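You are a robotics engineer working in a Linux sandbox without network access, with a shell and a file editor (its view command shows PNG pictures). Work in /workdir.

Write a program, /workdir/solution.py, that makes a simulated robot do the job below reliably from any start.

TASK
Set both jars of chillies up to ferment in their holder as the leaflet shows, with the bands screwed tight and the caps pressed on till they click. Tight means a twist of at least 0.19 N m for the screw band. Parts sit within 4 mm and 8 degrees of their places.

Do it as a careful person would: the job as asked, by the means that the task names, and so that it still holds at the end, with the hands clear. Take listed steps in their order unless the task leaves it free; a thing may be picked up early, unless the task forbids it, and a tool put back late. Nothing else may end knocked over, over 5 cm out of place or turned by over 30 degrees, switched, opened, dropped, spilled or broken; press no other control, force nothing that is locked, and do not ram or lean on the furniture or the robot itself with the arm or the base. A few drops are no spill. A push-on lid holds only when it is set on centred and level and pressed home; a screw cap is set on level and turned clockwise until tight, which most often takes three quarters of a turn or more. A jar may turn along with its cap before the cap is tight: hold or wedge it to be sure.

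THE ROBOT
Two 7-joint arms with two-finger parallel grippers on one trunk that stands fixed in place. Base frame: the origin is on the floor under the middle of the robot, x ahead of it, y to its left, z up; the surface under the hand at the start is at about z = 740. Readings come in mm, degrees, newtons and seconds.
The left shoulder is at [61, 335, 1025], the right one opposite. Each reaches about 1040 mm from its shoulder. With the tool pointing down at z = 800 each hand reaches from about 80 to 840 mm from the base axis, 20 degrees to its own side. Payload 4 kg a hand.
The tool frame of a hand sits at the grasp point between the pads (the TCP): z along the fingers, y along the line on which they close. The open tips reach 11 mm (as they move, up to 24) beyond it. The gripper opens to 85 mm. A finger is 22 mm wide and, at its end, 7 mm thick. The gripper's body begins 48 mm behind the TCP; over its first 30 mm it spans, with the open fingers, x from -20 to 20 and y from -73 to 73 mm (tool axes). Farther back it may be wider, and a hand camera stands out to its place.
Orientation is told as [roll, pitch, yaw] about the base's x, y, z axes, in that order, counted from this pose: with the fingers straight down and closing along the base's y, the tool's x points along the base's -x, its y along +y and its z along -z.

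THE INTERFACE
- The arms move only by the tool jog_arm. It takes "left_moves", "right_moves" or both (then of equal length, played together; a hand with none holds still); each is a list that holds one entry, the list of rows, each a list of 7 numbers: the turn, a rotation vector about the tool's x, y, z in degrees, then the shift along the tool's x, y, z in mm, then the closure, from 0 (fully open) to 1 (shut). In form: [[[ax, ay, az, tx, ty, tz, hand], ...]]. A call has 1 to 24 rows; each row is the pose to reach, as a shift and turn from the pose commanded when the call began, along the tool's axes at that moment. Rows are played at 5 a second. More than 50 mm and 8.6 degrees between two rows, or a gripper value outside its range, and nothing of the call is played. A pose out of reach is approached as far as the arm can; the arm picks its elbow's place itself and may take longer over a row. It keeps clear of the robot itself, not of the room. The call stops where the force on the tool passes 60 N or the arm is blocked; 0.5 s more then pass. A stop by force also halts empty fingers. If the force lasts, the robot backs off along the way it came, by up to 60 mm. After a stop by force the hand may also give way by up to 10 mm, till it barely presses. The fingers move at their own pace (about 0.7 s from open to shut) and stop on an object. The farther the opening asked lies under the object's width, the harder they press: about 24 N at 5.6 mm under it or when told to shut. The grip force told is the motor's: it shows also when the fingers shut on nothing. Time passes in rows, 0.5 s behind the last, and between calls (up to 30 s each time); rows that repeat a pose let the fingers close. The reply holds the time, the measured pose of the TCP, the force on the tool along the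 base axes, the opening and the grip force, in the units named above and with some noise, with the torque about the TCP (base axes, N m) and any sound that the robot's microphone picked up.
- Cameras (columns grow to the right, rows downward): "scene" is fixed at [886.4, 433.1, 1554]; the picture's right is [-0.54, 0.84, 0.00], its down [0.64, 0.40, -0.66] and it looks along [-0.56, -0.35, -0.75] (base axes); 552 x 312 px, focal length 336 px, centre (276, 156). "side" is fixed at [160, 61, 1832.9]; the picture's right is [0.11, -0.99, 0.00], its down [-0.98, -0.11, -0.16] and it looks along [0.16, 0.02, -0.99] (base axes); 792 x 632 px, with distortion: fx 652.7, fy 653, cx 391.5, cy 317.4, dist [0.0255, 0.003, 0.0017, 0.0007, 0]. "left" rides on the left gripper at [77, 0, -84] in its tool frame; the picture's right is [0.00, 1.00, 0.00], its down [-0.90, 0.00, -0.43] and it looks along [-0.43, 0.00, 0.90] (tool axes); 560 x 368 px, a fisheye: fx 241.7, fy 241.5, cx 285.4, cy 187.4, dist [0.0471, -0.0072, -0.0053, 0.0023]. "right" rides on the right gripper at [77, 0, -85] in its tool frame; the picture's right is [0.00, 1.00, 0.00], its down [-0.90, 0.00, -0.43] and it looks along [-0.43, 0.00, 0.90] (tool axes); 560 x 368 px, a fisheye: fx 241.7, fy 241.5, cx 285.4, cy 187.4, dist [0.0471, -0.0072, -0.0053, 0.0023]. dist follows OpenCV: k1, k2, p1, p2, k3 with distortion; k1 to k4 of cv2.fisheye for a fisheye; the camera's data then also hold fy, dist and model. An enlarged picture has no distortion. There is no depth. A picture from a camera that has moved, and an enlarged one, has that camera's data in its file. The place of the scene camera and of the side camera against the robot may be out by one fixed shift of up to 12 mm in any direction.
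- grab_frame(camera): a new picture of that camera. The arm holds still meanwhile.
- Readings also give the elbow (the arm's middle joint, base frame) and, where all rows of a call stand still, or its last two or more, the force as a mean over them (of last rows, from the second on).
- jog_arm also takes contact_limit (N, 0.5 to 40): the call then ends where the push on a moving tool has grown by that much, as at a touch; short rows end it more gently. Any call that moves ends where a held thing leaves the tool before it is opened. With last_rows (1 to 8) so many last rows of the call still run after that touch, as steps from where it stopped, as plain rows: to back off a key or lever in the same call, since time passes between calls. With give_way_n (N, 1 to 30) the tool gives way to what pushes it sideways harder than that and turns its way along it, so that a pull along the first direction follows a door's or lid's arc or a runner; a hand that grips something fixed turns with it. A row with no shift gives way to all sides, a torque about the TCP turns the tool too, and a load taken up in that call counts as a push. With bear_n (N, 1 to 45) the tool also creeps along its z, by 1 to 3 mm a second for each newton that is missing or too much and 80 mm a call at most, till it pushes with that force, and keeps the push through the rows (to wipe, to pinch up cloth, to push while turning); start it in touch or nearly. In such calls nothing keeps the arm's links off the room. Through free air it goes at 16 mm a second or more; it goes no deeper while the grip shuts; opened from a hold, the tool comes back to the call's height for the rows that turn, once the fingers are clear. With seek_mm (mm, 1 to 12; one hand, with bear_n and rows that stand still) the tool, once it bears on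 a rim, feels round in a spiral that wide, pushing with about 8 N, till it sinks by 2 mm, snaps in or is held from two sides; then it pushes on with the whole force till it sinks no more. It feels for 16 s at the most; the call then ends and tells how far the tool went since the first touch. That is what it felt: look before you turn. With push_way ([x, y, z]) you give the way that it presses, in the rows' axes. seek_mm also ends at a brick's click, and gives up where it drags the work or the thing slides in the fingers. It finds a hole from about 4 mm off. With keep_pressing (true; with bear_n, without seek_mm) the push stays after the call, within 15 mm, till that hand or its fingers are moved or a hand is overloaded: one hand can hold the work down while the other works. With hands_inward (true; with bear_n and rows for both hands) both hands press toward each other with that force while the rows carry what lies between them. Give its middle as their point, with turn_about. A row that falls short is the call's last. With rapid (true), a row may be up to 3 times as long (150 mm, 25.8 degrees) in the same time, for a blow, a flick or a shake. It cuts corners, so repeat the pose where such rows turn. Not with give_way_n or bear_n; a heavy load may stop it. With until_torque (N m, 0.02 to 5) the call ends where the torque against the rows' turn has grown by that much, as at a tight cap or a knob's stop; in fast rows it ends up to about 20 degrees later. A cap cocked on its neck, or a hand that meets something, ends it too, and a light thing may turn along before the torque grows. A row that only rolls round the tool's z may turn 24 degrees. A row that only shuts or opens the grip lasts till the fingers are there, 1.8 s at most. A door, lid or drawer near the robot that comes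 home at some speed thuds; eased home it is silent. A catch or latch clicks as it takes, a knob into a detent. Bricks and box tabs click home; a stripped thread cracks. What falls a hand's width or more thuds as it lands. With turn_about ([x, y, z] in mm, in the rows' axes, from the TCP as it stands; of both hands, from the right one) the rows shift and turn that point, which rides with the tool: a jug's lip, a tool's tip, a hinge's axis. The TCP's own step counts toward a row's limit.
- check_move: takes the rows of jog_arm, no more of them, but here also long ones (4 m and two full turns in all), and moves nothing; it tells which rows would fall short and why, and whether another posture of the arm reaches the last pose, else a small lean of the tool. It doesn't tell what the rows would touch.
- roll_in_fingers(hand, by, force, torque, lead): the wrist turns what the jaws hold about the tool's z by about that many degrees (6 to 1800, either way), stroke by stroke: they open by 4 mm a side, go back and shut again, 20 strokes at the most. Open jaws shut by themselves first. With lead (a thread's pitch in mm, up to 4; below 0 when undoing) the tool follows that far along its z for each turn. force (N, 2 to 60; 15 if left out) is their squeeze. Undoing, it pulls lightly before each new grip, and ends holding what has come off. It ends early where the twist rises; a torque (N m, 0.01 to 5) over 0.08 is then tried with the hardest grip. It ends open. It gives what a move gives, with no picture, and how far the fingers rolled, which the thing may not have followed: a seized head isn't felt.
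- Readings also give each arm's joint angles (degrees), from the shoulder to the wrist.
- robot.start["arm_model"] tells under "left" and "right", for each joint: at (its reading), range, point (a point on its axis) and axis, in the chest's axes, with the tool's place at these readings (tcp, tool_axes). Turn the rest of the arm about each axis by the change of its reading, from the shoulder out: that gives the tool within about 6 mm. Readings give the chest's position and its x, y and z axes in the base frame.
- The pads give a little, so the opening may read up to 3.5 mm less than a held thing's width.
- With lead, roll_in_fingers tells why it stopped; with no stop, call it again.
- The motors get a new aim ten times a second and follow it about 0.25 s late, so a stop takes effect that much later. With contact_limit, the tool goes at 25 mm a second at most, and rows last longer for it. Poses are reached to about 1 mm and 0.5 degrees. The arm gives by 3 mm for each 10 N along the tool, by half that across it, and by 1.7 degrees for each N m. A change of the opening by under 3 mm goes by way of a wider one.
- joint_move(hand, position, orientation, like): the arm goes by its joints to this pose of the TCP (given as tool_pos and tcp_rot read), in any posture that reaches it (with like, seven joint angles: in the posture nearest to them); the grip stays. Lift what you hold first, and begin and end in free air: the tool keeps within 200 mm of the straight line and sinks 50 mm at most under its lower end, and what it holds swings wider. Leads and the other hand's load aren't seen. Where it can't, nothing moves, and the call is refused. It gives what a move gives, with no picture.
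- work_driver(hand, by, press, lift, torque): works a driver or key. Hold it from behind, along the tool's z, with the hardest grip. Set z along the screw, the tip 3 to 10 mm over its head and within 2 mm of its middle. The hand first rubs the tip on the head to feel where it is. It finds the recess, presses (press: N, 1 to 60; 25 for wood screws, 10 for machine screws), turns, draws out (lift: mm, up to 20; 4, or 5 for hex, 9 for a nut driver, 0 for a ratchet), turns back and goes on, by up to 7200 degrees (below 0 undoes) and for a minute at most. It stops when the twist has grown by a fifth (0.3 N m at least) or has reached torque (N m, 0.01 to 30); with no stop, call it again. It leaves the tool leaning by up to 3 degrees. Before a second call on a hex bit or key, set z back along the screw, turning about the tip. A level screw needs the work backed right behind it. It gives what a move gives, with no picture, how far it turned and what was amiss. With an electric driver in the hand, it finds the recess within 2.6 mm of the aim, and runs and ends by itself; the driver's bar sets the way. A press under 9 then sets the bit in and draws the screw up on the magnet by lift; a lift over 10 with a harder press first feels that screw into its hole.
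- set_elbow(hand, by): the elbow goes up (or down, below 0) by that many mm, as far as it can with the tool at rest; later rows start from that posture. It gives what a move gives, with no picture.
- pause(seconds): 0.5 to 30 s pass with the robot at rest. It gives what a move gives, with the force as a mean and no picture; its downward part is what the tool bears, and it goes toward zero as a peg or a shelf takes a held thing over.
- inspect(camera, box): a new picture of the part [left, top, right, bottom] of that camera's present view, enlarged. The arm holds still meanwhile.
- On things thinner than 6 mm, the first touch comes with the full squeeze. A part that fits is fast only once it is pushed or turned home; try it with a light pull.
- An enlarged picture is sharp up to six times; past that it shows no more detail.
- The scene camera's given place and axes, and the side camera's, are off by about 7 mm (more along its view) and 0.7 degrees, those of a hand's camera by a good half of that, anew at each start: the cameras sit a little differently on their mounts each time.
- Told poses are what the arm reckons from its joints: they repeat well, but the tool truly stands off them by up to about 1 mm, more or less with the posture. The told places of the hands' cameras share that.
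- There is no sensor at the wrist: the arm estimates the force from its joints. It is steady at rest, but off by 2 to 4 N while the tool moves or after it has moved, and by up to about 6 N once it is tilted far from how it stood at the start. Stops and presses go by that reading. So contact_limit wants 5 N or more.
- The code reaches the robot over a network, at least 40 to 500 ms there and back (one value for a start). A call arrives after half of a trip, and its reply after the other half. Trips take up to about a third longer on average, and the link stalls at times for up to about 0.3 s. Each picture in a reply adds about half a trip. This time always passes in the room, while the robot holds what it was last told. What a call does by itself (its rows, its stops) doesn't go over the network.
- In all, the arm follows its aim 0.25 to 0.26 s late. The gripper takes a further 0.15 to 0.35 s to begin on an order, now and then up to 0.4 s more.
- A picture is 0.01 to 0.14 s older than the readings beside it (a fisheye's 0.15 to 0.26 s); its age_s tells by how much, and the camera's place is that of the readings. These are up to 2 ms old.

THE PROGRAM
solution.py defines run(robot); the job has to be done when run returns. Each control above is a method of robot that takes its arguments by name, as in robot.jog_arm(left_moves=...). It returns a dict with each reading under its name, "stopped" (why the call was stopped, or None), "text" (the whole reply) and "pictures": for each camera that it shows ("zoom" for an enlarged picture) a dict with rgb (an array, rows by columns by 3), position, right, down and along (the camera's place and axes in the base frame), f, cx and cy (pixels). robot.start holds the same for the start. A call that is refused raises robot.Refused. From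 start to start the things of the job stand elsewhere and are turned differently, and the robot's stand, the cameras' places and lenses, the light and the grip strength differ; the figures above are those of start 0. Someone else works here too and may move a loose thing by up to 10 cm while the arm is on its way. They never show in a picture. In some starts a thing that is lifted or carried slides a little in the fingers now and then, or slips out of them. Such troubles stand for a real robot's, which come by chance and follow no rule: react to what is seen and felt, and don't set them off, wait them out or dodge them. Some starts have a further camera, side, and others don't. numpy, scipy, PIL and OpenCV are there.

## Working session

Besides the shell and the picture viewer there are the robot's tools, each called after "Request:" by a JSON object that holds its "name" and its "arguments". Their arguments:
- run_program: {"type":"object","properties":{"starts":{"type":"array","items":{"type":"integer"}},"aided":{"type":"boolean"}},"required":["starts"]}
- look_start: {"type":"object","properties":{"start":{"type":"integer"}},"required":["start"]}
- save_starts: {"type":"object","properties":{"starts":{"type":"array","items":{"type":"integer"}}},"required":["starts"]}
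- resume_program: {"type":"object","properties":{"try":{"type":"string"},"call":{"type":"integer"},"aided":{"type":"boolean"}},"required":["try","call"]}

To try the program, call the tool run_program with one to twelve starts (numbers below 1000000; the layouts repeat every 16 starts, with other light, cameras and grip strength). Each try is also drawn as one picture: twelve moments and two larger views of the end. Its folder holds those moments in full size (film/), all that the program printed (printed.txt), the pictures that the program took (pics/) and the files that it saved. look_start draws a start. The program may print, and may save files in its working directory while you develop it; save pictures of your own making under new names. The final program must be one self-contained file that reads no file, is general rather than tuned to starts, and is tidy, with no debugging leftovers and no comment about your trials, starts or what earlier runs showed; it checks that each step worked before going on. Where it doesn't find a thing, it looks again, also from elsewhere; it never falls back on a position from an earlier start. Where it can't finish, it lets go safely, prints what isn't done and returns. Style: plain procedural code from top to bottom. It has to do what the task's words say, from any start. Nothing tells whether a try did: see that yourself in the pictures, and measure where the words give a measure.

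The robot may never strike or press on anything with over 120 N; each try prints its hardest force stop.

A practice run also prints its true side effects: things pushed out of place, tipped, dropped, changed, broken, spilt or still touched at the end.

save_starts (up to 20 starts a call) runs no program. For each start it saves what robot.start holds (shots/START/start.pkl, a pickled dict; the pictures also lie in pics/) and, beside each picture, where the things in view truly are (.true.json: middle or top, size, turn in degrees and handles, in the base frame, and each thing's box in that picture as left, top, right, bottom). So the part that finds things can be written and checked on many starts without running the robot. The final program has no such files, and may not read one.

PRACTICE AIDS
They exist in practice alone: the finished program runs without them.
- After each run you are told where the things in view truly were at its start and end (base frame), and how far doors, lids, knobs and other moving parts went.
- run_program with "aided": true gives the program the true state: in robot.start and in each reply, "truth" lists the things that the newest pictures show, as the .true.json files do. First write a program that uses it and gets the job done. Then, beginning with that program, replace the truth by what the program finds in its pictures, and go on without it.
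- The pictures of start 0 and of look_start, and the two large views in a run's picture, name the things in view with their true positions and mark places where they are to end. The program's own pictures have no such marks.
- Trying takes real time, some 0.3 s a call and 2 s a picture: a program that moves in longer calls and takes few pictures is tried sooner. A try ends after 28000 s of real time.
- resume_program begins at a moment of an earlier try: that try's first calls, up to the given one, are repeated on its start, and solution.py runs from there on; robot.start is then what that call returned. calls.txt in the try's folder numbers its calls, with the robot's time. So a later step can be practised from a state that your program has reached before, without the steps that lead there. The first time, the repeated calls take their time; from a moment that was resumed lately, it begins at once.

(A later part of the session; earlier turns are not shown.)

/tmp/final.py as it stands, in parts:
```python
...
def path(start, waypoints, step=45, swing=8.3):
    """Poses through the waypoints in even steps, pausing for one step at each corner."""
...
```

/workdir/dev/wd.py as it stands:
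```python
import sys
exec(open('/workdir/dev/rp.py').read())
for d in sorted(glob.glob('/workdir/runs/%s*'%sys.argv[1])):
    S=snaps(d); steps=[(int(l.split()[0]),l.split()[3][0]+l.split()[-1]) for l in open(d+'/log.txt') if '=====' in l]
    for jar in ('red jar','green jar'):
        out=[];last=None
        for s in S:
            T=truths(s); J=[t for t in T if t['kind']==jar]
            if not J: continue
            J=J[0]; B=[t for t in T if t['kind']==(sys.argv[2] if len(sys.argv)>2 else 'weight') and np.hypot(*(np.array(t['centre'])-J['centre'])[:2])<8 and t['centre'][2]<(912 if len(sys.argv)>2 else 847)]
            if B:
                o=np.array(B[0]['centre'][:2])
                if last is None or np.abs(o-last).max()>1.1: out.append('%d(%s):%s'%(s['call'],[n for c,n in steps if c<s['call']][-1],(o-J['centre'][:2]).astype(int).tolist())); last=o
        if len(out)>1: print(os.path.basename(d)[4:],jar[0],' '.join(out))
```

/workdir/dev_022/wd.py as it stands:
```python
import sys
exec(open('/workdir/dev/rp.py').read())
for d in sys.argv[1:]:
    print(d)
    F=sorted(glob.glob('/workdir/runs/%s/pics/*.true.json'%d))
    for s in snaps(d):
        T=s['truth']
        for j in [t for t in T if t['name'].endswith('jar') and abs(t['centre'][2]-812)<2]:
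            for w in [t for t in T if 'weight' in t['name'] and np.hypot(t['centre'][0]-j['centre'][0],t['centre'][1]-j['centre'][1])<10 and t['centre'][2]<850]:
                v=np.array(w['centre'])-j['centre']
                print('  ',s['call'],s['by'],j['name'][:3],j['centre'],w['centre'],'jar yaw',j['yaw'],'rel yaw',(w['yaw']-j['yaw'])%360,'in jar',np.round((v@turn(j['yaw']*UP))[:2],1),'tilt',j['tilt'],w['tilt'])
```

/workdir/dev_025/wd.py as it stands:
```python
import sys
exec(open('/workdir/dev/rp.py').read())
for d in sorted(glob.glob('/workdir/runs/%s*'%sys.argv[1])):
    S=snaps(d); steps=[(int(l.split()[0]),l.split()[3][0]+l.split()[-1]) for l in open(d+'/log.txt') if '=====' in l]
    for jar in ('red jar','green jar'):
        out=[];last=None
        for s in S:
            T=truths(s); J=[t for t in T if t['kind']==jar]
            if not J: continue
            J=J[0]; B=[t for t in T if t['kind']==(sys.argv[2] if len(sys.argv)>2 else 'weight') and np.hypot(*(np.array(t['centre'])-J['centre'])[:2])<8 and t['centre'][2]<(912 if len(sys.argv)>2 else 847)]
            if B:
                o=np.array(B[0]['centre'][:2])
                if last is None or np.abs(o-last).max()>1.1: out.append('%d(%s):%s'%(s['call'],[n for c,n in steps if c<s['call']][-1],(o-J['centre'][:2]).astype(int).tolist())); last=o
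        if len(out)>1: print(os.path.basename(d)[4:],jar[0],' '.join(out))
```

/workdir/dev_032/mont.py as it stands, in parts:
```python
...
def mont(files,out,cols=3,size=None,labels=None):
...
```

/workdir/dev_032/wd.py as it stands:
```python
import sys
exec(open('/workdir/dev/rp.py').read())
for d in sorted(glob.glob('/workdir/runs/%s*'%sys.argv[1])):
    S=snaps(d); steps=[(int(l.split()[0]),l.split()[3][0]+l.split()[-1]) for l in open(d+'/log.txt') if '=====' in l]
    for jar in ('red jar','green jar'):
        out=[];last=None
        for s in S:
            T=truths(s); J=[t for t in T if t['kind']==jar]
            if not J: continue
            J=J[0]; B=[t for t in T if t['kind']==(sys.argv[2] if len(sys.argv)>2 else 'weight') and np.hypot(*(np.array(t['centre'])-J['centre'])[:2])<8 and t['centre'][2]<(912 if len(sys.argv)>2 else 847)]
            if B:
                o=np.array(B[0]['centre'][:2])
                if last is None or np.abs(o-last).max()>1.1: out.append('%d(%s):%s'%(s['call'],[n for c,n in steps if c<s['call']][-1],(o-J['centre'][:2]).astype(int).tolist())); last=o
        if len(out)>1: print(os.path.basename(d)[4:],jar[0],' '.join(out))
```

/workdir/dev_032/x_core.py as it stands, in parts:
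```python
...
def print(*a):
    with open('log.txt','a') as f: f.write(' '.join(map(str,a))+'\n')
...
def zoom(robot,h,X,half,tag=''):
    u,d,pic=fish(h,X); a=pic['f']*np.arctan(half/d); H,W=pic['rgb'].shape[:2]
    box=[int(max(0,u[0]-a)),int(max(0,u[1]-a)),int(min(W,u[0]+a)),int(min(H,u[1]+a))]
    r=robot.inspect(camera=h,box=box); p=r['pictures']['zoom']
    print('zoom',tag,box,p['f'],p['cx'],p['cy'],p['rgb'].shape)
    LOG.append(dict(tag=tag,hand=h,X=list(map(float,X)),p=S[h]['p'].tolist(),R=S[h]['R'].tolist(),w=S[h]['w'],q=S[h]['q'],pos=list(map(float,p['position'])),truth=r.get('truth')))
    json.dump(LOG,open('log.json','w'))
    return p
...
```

```bash
cd /workdir; cp -r dev dev_033; python3 dev/wd.py 024; python3 dev/wd.py 027; python3 dev/wd.py 022 | head -20; sed -n 1,3p runs/033_start187/calls.txt | cut -c1-200; grep -n "inspect" runs/033_start187/calls.txt | sed -n 30,75p | cut -c1-110
```

```text
start113 r 143(rweight):[0, 0] 237(rband):[1, 0]
start113 g 164(gweight):[-2, -2] 288(gband):[-2, -2]
start129 r 132(rweight):[-1, 0] 249(gband):[-1, 0]
start129 g 153(gweight):[0, 0] 300(gcup):[-1, 0]
start140 g 169(gweight):[-1, 0] 337(gcup):[-1, 0]
start142 g 167(gweight):[0, 2] 296(gband):[1, 3]
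start143 r 144(rweight):[0, 0] 261(gband):[-1, 1]
start143 g 165(gweight):[-1, -1] 312(gcup):[-1, -1]
start144 r 140(rweight):[1, 0] 223(rband):[2, 0] 257(gband):[1, -1]
start148 r 156(rweight):[1, 0] 254(rband):[2, 1]
start163 g 169(gweight):[2, 2] 178(gweight):[0, 1]
start167 r 149(rweight):[0, 2] 158(rweight):[1, 0] 240(rband):[0, -2]
start167 g 179(gweight):[-1, -1] 325(gcup):[-1, 0]
start172 g 195(gweight):[0, 0] 343(gcup):[-1, 1]
start128 r 132(rweight):[-1, -1] 263(gband):[-1, 0]
start130 g 151(gweight):[0, 0] 277(gband):[0, 1]
start131 r 162(rweight):[0, 0] 244(rband):[1, -1]
start133 g 153(gweight):[0, 0] 293(gcup):[0, -1]
start137 g 151(gweight):[0, -1] 273(gband):[0, 0] 308(gcup):[0, -1]
start138 r 145(rweight):[-1, 0] 257(rband):[-1, -1]
start140 r 142(rweight):[0, -1] 235(rband):[-1, -1] 286(rband):[0, 2] 338(rband):[0, -1] 383(gband):[1, 1]
start141 r 129(rweight):[1, 2] 229(rband):[0, 0] 244(rband):[0, 1]
1 2.5 s jog_arm
2 8.8 s joint_move
3 11.0 s jog_arm
57:57 113.4 s inspect
58:58 114.3 s inspect
59:59 114.8 s inspect
60:60 117.1 s inspect
61:61 117.6 s inspect
62:62 120.2 s inspect
63:63 122.6 s inspect
64:64 123.2 s inspect
65:65 125.3 s inspect
69:69 133.2 s inspect
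70:70 139.1 s inspect
71:71 139.8 s inspect
72:72 140.3 s inspect
73:73 140.8 s inspect
74:74 141.2 s inspect
75:75 141.8 s inspect
76:76 142.4 s inspect
78:78 145.0 s inspect
79:79 146.7 s inspect
84:84 156.1 s inspect
85:85 156.5 s inspect
88:88 160.3 s inspect
94:94 174.3 s inspect
95:95 174.8 s inspect
102:102 186.7 s inspect
107:107 196.8 s inspect
108:108 197.3 s inspect
111:111 200.9 s inspect
117:117 214.2 s inspect
118:118 214.9 s inspect
125:125 227.3 s inspect
128:128 232.3 s inspect
129:129 232.8 s inspect
132:132 238.0 s inspect
133:133 238.5 s inspect
136:136 241.9 s inspect
140:140 246.1 s inspect
141:141 246.6 s inspect
142:142 248.5 s inspect
146:146 252.8 s inspect
147:147 253.4 s inspect
150:150 256.6 s inspect
155:155 266.3 s inspect
156:156 266.7 s inspect
163:163 277.9 s inspect
168:168 287.9 s inspect
```

```bash
cd /workdir; cat > /tmp/t.py <<'E'
exec(open('/workdir/dev/rp.py').read())
F=[f for f in sorted(glob.glob('/workdir/runs/033_start187/pics/*zoom.png')) if 140<=int(os.path.basename(f)[:3])<=250]
print(len(F),[os.path.basename(f)[:3] for f in F])
mont(F[:36],'/tmp/m.png',9,210,[os.path.basename(f)[:3] for f in F[:36]])
E
python3 /tmp/t.py; sed -n 160,185p runs/033_start187/calls.txt | tr '\n' ';'
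```

```text
32 ['143', '144', '152', '155', '156', '160', '161', '164', '168', '169', '170', '175', '176', '179', '185', '186', '194', '199', '200', '204', '212', '213', '217', '218', '221', '227', '228', '235', '241', '242', '245', '250']
160 274.4 s jog_arm;161 275.8 s jog_arm;162 277.6 s jog_arm;163 277.9 s inspect;164 280.8 s jog_arm;165 282.4 s jog_arm;166 282.9 s check_move;167 287.6 s jog_arm;168 287.9 s inspect;169 288.4 s inspect;170 289.3 s check_move;171 290.9 s jog_arm;172 291.1 s inspect;173 293.3 s jog_arm;174 295.0 s jog_arm;175 296.2 s jog_arm;176 298.4 s jog_arm;177 299.8 s jog_arm;178 300.8 s jog_arm;179 304.1 s jog_arm;180 304.4 s inspect;181 313.5 s inspect;182 314.3 s check_move;183 317.2 s jog_arm;184 317.5 s inspect;185 317.9 s inspect;
```

View /tmp/m.png

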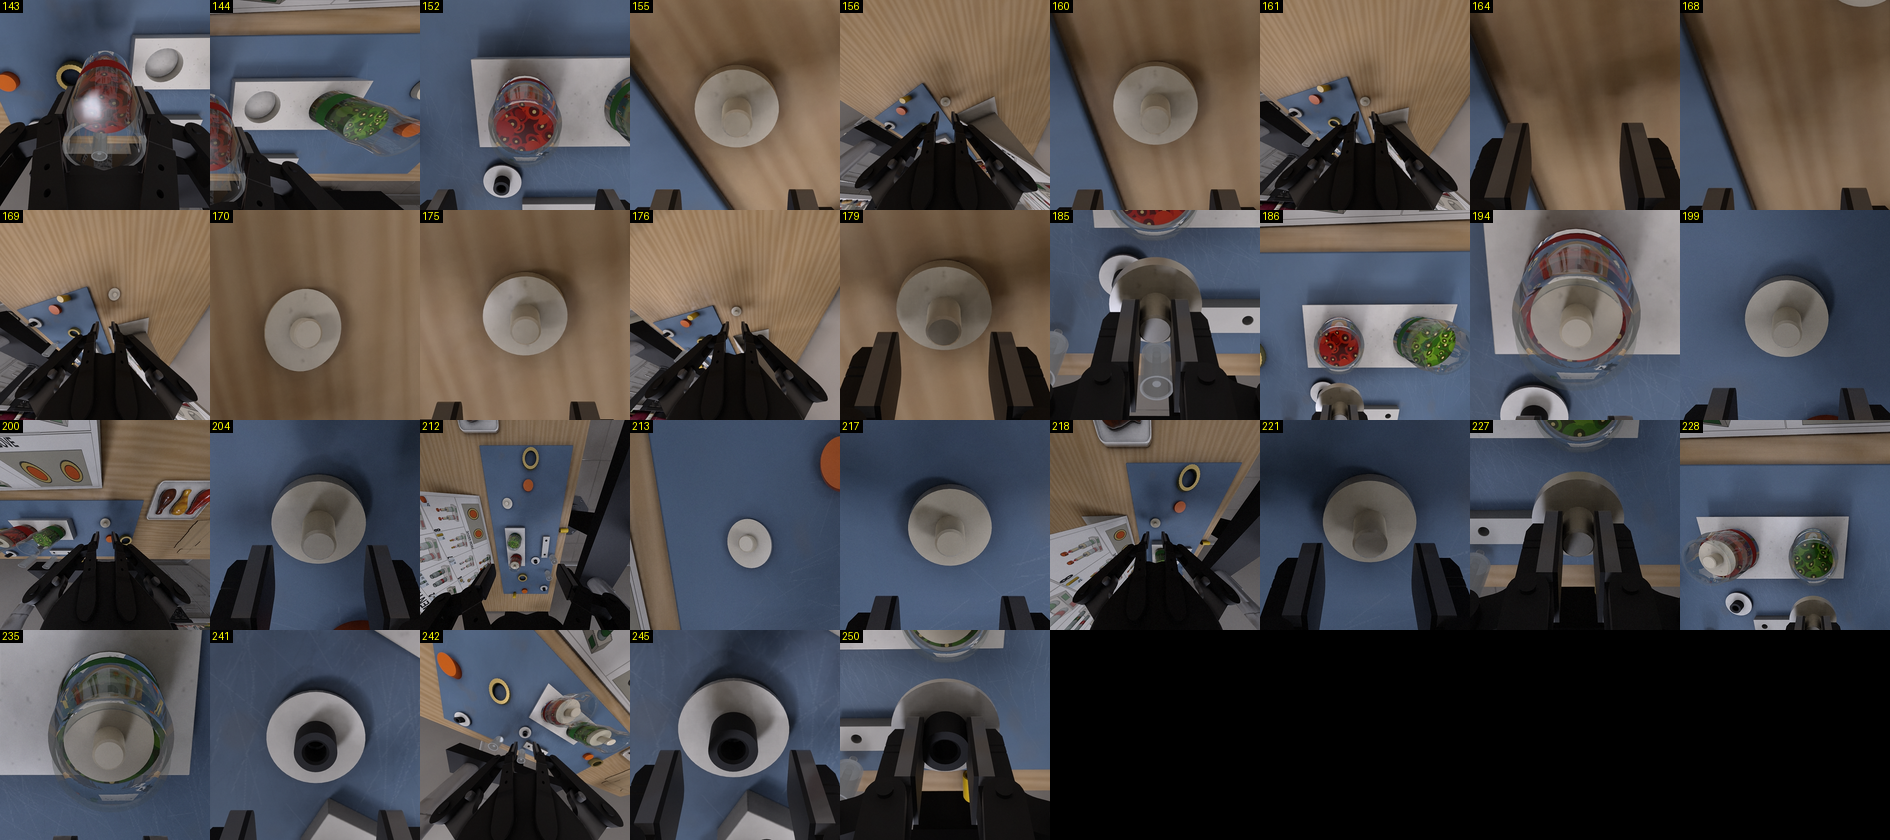

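```bash
cd /workdir; awk '$1>=236 && $1<=380 {printf "%s:%.1f%s ", $1, $2-p, substr($4,1,1)} {p=$2}' runs/033_start187/calls.txt; echo; awk '$1>=196 && $1<=262' runs/032_start183/log.txt | grep " mv \|=====" | awk '{$2="";print}' | sed 's/  */ /g' | cut -c1-150 | sed -n 1,75p
```

```text
236:0.5i 237:2.1j 238:1.3j 239:2.1j 240:1.5j 241:1.3j 242:1.8j 243:0.3i 244:0.8c 245:2.8j 246:0.2i 247:0.7i 248:1.1c 249:1.7j 250:0.3i 251:2.3j 252:2.2j 253:1.2j 254:3.3j 255:0.3i 256:0.4i 257:2.1j 258:1.1j 259:3.1j 260:1.6j 261:1.4j 262:1.7j 263:0.2i 264:1.9j 265:2.3j 266:1.7j 267:2.0j 268:7.5j 269:2.0j 270:1.2j 271:4.7j 272:1.5j 273:2.3j 274:7.5j 275:1.9j 276:1.5j 277:1.8j 278:0.2i 279:5.8j 280:1.2j 281:1.3j 282:1.8j 283:2.1j 284:4.6j 285:1.4j 286:1.6j 287:2.6j 288:1.3j 289:1.5j 290:2.0j 291:1.6j 292:1.3j 293:1.6j 294:3.5j 295:1.5j 296:0.5c 297:3.4j 298:0.3i 299:0.8i 300:0.9c 301:1.7j 302:0.3i 303:2.3j 304:2.3j 305:1.1j 306:4.0j 307:0.3i 308:0.4i 309:2.2j 310:1.1j 311:2.8j 312:2.0j 313:2.1j 314:1.7j 315:0.3i 316:1.9j 317:3.3j 318:1.9j 319:2.4j 320:7.4j 321:2.0j 322:1.1j 323:4.9j 324:1.6j 325:2.0j 326:7.6j 327:2.0j 328:1.3j 329:1.9j 330:0.3i 331:5.7j 332:1.2j 333:1.3j 334:2.1j 335:2.0j 336:4.7j 337:1.4j 338:1.6j 339:2.5j 340:2.1j 341:1.8j 342:1.5j 343:1.3j 344:1.3j 345:1.5j 346:0.7c 347:2.6j 348:0.2i 349:0.5i 350:1.0c 351:1.6j 352:0.2i 353:2.6j 354:2.0j 355:1.1j 356:4.4j 357:0.3i 358:0.4i 359:2.1j 360:1.1j 361:2.4j 362:2.0j 363:1.3j 364:1.7j 365:0.3i 366:3.1j 367:2.3j 368:0.5c 369:4.3j 370:0.3i 371:0.6i 372:0.8c 373:1.5j 374:0.3i 375:2.5j 376:2.1j 377:1.1j 378:3.4j 379:0.2i 380:0.4i 
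196 mv l [ 482.9 13.4 935.9 -180.1 0.1 0.1] e [ 0.5 -0.8 -0.3] F [-0.7, 0.1, 0.9] Tz -0.19 w 20.0
199 mv l [ 520.1 14.3 922.3 -180.1 0.1 0.1] e [ 0.2 -0.1 -0.5] F [-1.2, -2.1, -0.7] Tz 0.05 w 20.0
200 mv l [ 519.6 14.4 902.7 -180.1 0.1 0.1] e [-0.3 0. -0.1] F [-0.8, -0.7, -1.7] Tz -0.06 w 20.0
201 mv l [ 519.8 14.4 892.2 -180.2 0. 0.2] e [-0.1 0. 3.4] F [-1.3, -1.2, 1.1] Tz 0.01 w 20.0 {'contact_limit': 6} stopped in row 5 (left hand): the f
202 mv l [ 519.8 14.4 892.1 -179.7 -0. 0.2] e F [-1.1, -1.0, 0.5] Tz -0.01 w 33.6
203 mv l [ 519.7 14.7 927.4 -179.7 -0. 0.1] e [-0.1 0.3 0.2] F [-1.5, -1.0, -0.1] Tz -0.03 w 33.6
204 mv l [ 505.1 14.8 948. -179.7 -0. 0.2] e [ 0.7 -0. -0.5] F [0.1, -0.8, 0.5] Tz 0.02 w 33.6
205 ===== red jar band
207 mv l [ 561.3 243.1 857.3 -180.2 0. 0.2] e [ 1.2 -0.3 -0.7] F [0.2, -0.8, 0.4] Tz -0.03 w 73.6
211 mv l [ 559.9 243.4 797.8 -180.2 -0.1 0.2] e [ 0.6 0. -0.8] F [-1.2, -0.7, -0.3] Tz 0.08 w 73.6
213 mv l [ 559.3 243.2 772.2 -180.2 -0.1 0.2] e [-0. -0.2 -0.5] F [-0.7, -0.8, 1.5] Tz 0.03 w 73.6 {'contact_limit': 8}
214 mv l [ 559.3 243.2 772.5 -180.2 -0.1 0.2] e F [-0.6, -0.8, 1.6] Tz 0.05 w 56.8
215 mv l [ 559.7 242.7 802.1 -180.2 -0.1 -0.1] e [ 0.4 -0.6 -0.5] F [-0.1, -1.5, -1.1] Tz 0.03 w 56.8
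216 mv l [ 481.7 14.8 940.6 -180.2 -0.1 0. ] e [ 0.1 -0.1 -0. ] F [-1.2, -0.7, 0.5] Tz 0.14 w 56.8
219 mv l [ 520.3 14.2 926.2 -179.8 -0.2 0.5] e [ 0.4 -0.2 -0.3] F [-0.7, -0.9, 1.1] Tz 0.06 w 56.8
220 mv l [ 520.1 14.7 906. -179.8 -0.2 0.5] e [ 0.2 0.3 -0.5] F [-2.4, -0.1, 1.1] Tz 0.15 w 56.8
221 mv l [ 519.6 14.1 880.2 -179.8 -0.2 0.5] e [-0.3 -0.3 3.2] F [-2.1, -1.9, 1.3] Tz 0.12 w 56.8 {'contact_limit': 6} stopped in row 10 (left hand): 
222 mv l [ 519.7 14.1 880.2 -179.8 -0.2 0.5] e F [-1.4, -1.8, 1.7] Tz 0.11 w 70.8
223 mv l [ 520.1 14.9 915.8 -179.8 -0.2 0.4] e [0.5 0.8 0.6] F [-0.9, -1.1, 1.1] Tz 0.01 w 70.8
224 mv l [ 504. 14. 942.5 -180. 0. 0.2] e [-0.2 -0.4 0. ] F [-1.1, -0.2, 0.4] Tz 0.08 w 70.8
226 mv l [ 519.4 13.5 906. -180.1 0.1 0.4] e [-0. -0.9 0.3] F [0.1, -0.5, 1.2] Tz 0.01 w 72.8
227 mv l [519.4 13.6 905.7 -88.1 -0. 0.2] e [-0. -0.5 -0.1] F [0.0, -1.0, -0.7] Tz 0.04 w 72.8
228 mv l [519.2 14. 879.6 -88.2 0.1 0.2] e [-0.2 -0.4 -1.1] F [-0.8, -0.2, 0.3] Tz 0.11 w 72.8
229 mv l [519.9 13.8 880.2 -88.2 -0. 0.1] e F [-0.6, -0.3, 0.1] Tz 0.1 w 56.8
230 mv l [ 520.7 13.8 877.4 -342.9 -0.1 -0.1] e [ 1.4 -0.5 -3. ] F [-0.5, 1.2, 8.7] Tz 0.1 w 56.8 {'bear_n': 8}
231 mv l [ 520.8 13.9 877.5 -342.9 -0. -0.2] e F [-0.6, -0.8, 1.0] Tz 0.1 w 72.8
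232 mv l [ 518.3 14.7 897.8 -342.9 0.2 0.2] e [-1.1 0.3 -5. ] F [-0.3, -1.1, 1.2] Tz -0.15 w 72.8
233 mv l [518.5 14.9 898.3 -87.8 0.1 0.1] e [0.2 0.2 0.5] F [-0.5, -0.6, -0.3] Tz 0.01 w 72.8
234 mv l [519.1 15. 877.5 -88.2 0.1 0.2] e [-0.3 0.6 -0.3] F [-0.7, -1.2, -0.2] Tz 0.04 w 72.8
235 mv l [520. 14.5 878.3 -88.2 -0. 0.1] e F [-0.1, -0.9, 2.4] Tz 0.04 w 56.0
236 mv l [ 519.4 14. 875.3 -342.8 -0.2 -0.1] e [-0. -0.4 -2.5] F [-1.2, -1.5, 8.7] Tz -0.05 w 55.2 {'bear_n': 8}
237 mv l [ 519.4 14.1 875.2 -342.8 -0.2 0. ] e F [-1.4, -0.1, 2.1] Tz -0.06 w 72.4
238 mv l [ 519.6 14.7 906.1 -342.8 -0.2 -0.1] e [ 0.2 0.7 -4.2] F [-0.7, -1.5, -0.2] Tz -0.05 w 72.4
239 mv l [ 533.5 19. 935.6 -343.3 -0.1 0.1] e [-0.4 0.1 -0.4] F [-1.1, -1.9, -0.3] Tz 0.1 w 72.4
242 mv l [ 519.7 13.9 922. -167.5 0.2 0.1] e [ 0.6 -0.2 0.3] F [-2.1, 0.0, -0.2] Tz 0.07 w 36.4
243 mv l [ 519.6 13.9 899.9 -167.5 0.2 0.1] e [ 0.5 -0.2 0.2] F [-2.4, -0.9, 0.0] Tz 0.22 w 36.4
244 mv l [ 519.6 13.9 891.7 -167.5 0.2 0.1] e [ 0.5 -0.2 4. ] F [-1.7, -1.0, 0.5] Tz 0.14 w 36.4 {'contact_limit': 6} stopped in row 5 (left hand): th
245 mv l [ 518.5 15.2 890.9 -167.5 -0.6 -1. ] e F [2.7, -2.0, 29.2] Tz 0.16 w 38.4 {'bear_n': 32}
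246 mv l [ 517.5 15.9 891.2 -240.1 -0.6 -1.4] e [-1. 0.7 0.3] F [0.0, 0.0, 3.6] Tz -0.05 w 36.4 {'until_torque': 0.3, 'bear_n': 32} stopped in row 20 
247 mv l [ 517.9 15.8 891.2 -240.3 -0.7 -1.2] e F [-0.9, 0.1, 4.2] Tz -0.03 w 36.4 {'bear_n': 3}
248 mv l [ 517.3 14.9 925.4 -240.2 -0.7 -1.3] e [-0.6 -0.9 -0.8] F [0.5, -1.3, 0.0] Tz -0.07 w 36.4
249 mv l [ 519.6 13.8 921.6 -200.1 -0.2 -0. ] e [ 0.5 -0.3 -0.1] F [0.0, -1.5, 0.4] Tz 0.02 w 36.4
250 mv l [ 519.3 14. 899.5 -200.1 -0.2 -0. ] e [ 0.2 -0.1 -0.2] F [-2.1, -2.7, 0.0] Tz 0.03 w 36.4
251 mv l [ 519.5 13.7 890.9 -200.1 -0.1 -0.1] e [ 0.4 -0.4 3.2] F [-1.7, -1.1, 0.9] Tz 0.08 w 36.4 {'contact_limit': 6} stopped in row 4 (left hand): 
252 mv l [ 518.9 14.9 890.4 -200.2 -1.1 -1.3] e F [1.3, -3.0, 30.0] Tz 0.04 w 38.4 {'bear_n': 38}
253 mv l [ 518.3 15.4 891.3 -203.2 -1.1 -1.4] e [-0.6 0.5 0.9] F [-0.4, 2.1, 3.3] Tz 0.09 w 36.4 {'until_torque': 0.35, 'bear_n': 38} stopped in row 3
254 mv l [ 518.2 15.3 891.2 -203.3 -1.1 -1.5] e F [-0.3, 2.0, 3.4] Tz 0.08 w 36.4 {'bear_n': 3}
255 mv l [ 518.5 15.4 925.8 -203.3 -1.3 -1.5] e [ 0.3 0.1 -0.4] F [-1.8, -1.1, 1.0] Tz 0.06 w 36.4
255 ===== green jar band
256 mv l [ 430.1 320.3 1079.1 -203.5 -0. -0.1] e [ 0.1 0.3 -0.9] F [-1.0, 1.1, 0.6] Tz -0.14 w 36.4 {'rough': True}
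257 mv l [ 431. 468.8 1079.3 -203.5 0.1 -0. ] e [ 1. -1.2 -0.7] F [0.2, -1.2, 0.9] Tz -0.08 w 36.4 {'rough': True}
259 mv r [ 390.1 -260.2 857.9 -180.2 0.1 -0. ] e [-0. 0.3 -0.1] F [-0.3, 0.4, 0.7] Tz 0.01 w 74.0
```

```bash
cd /workdir && cmp solution.py runs/033_start196/solution.py && echo same && wc -l solution.py && ls dev runs | tail -60
```

```text
same
1631 solution.py
025_start152
025_start153
025_start154
025_start155
025_start156
025_start157
025_start158
025_start159
025_start160
026_start161
026_start162
026_start163
026_start164
026_start165
026_start166
026_start167
026_start168
026_start169
026_start170
026_start171
026_start172
027_start163
027_start167
027_start172
028_start172
029_start144
029_start149
029_start163
029_start167
030_start144
030_start149
030_start163
030_start167
031_start144
031_start154
031_start157
032_start173
032_start174
032_start175
032_start176
032_start177
032_start178
032_start179
032_start180
032_start181
032_start182
032_start183
032_start184
033_start185
033_start186
033_start187
033_start188
033_start189
033_start190
033_start191
033_start192
033_start193
033_start194
033_start195
033_start196
```

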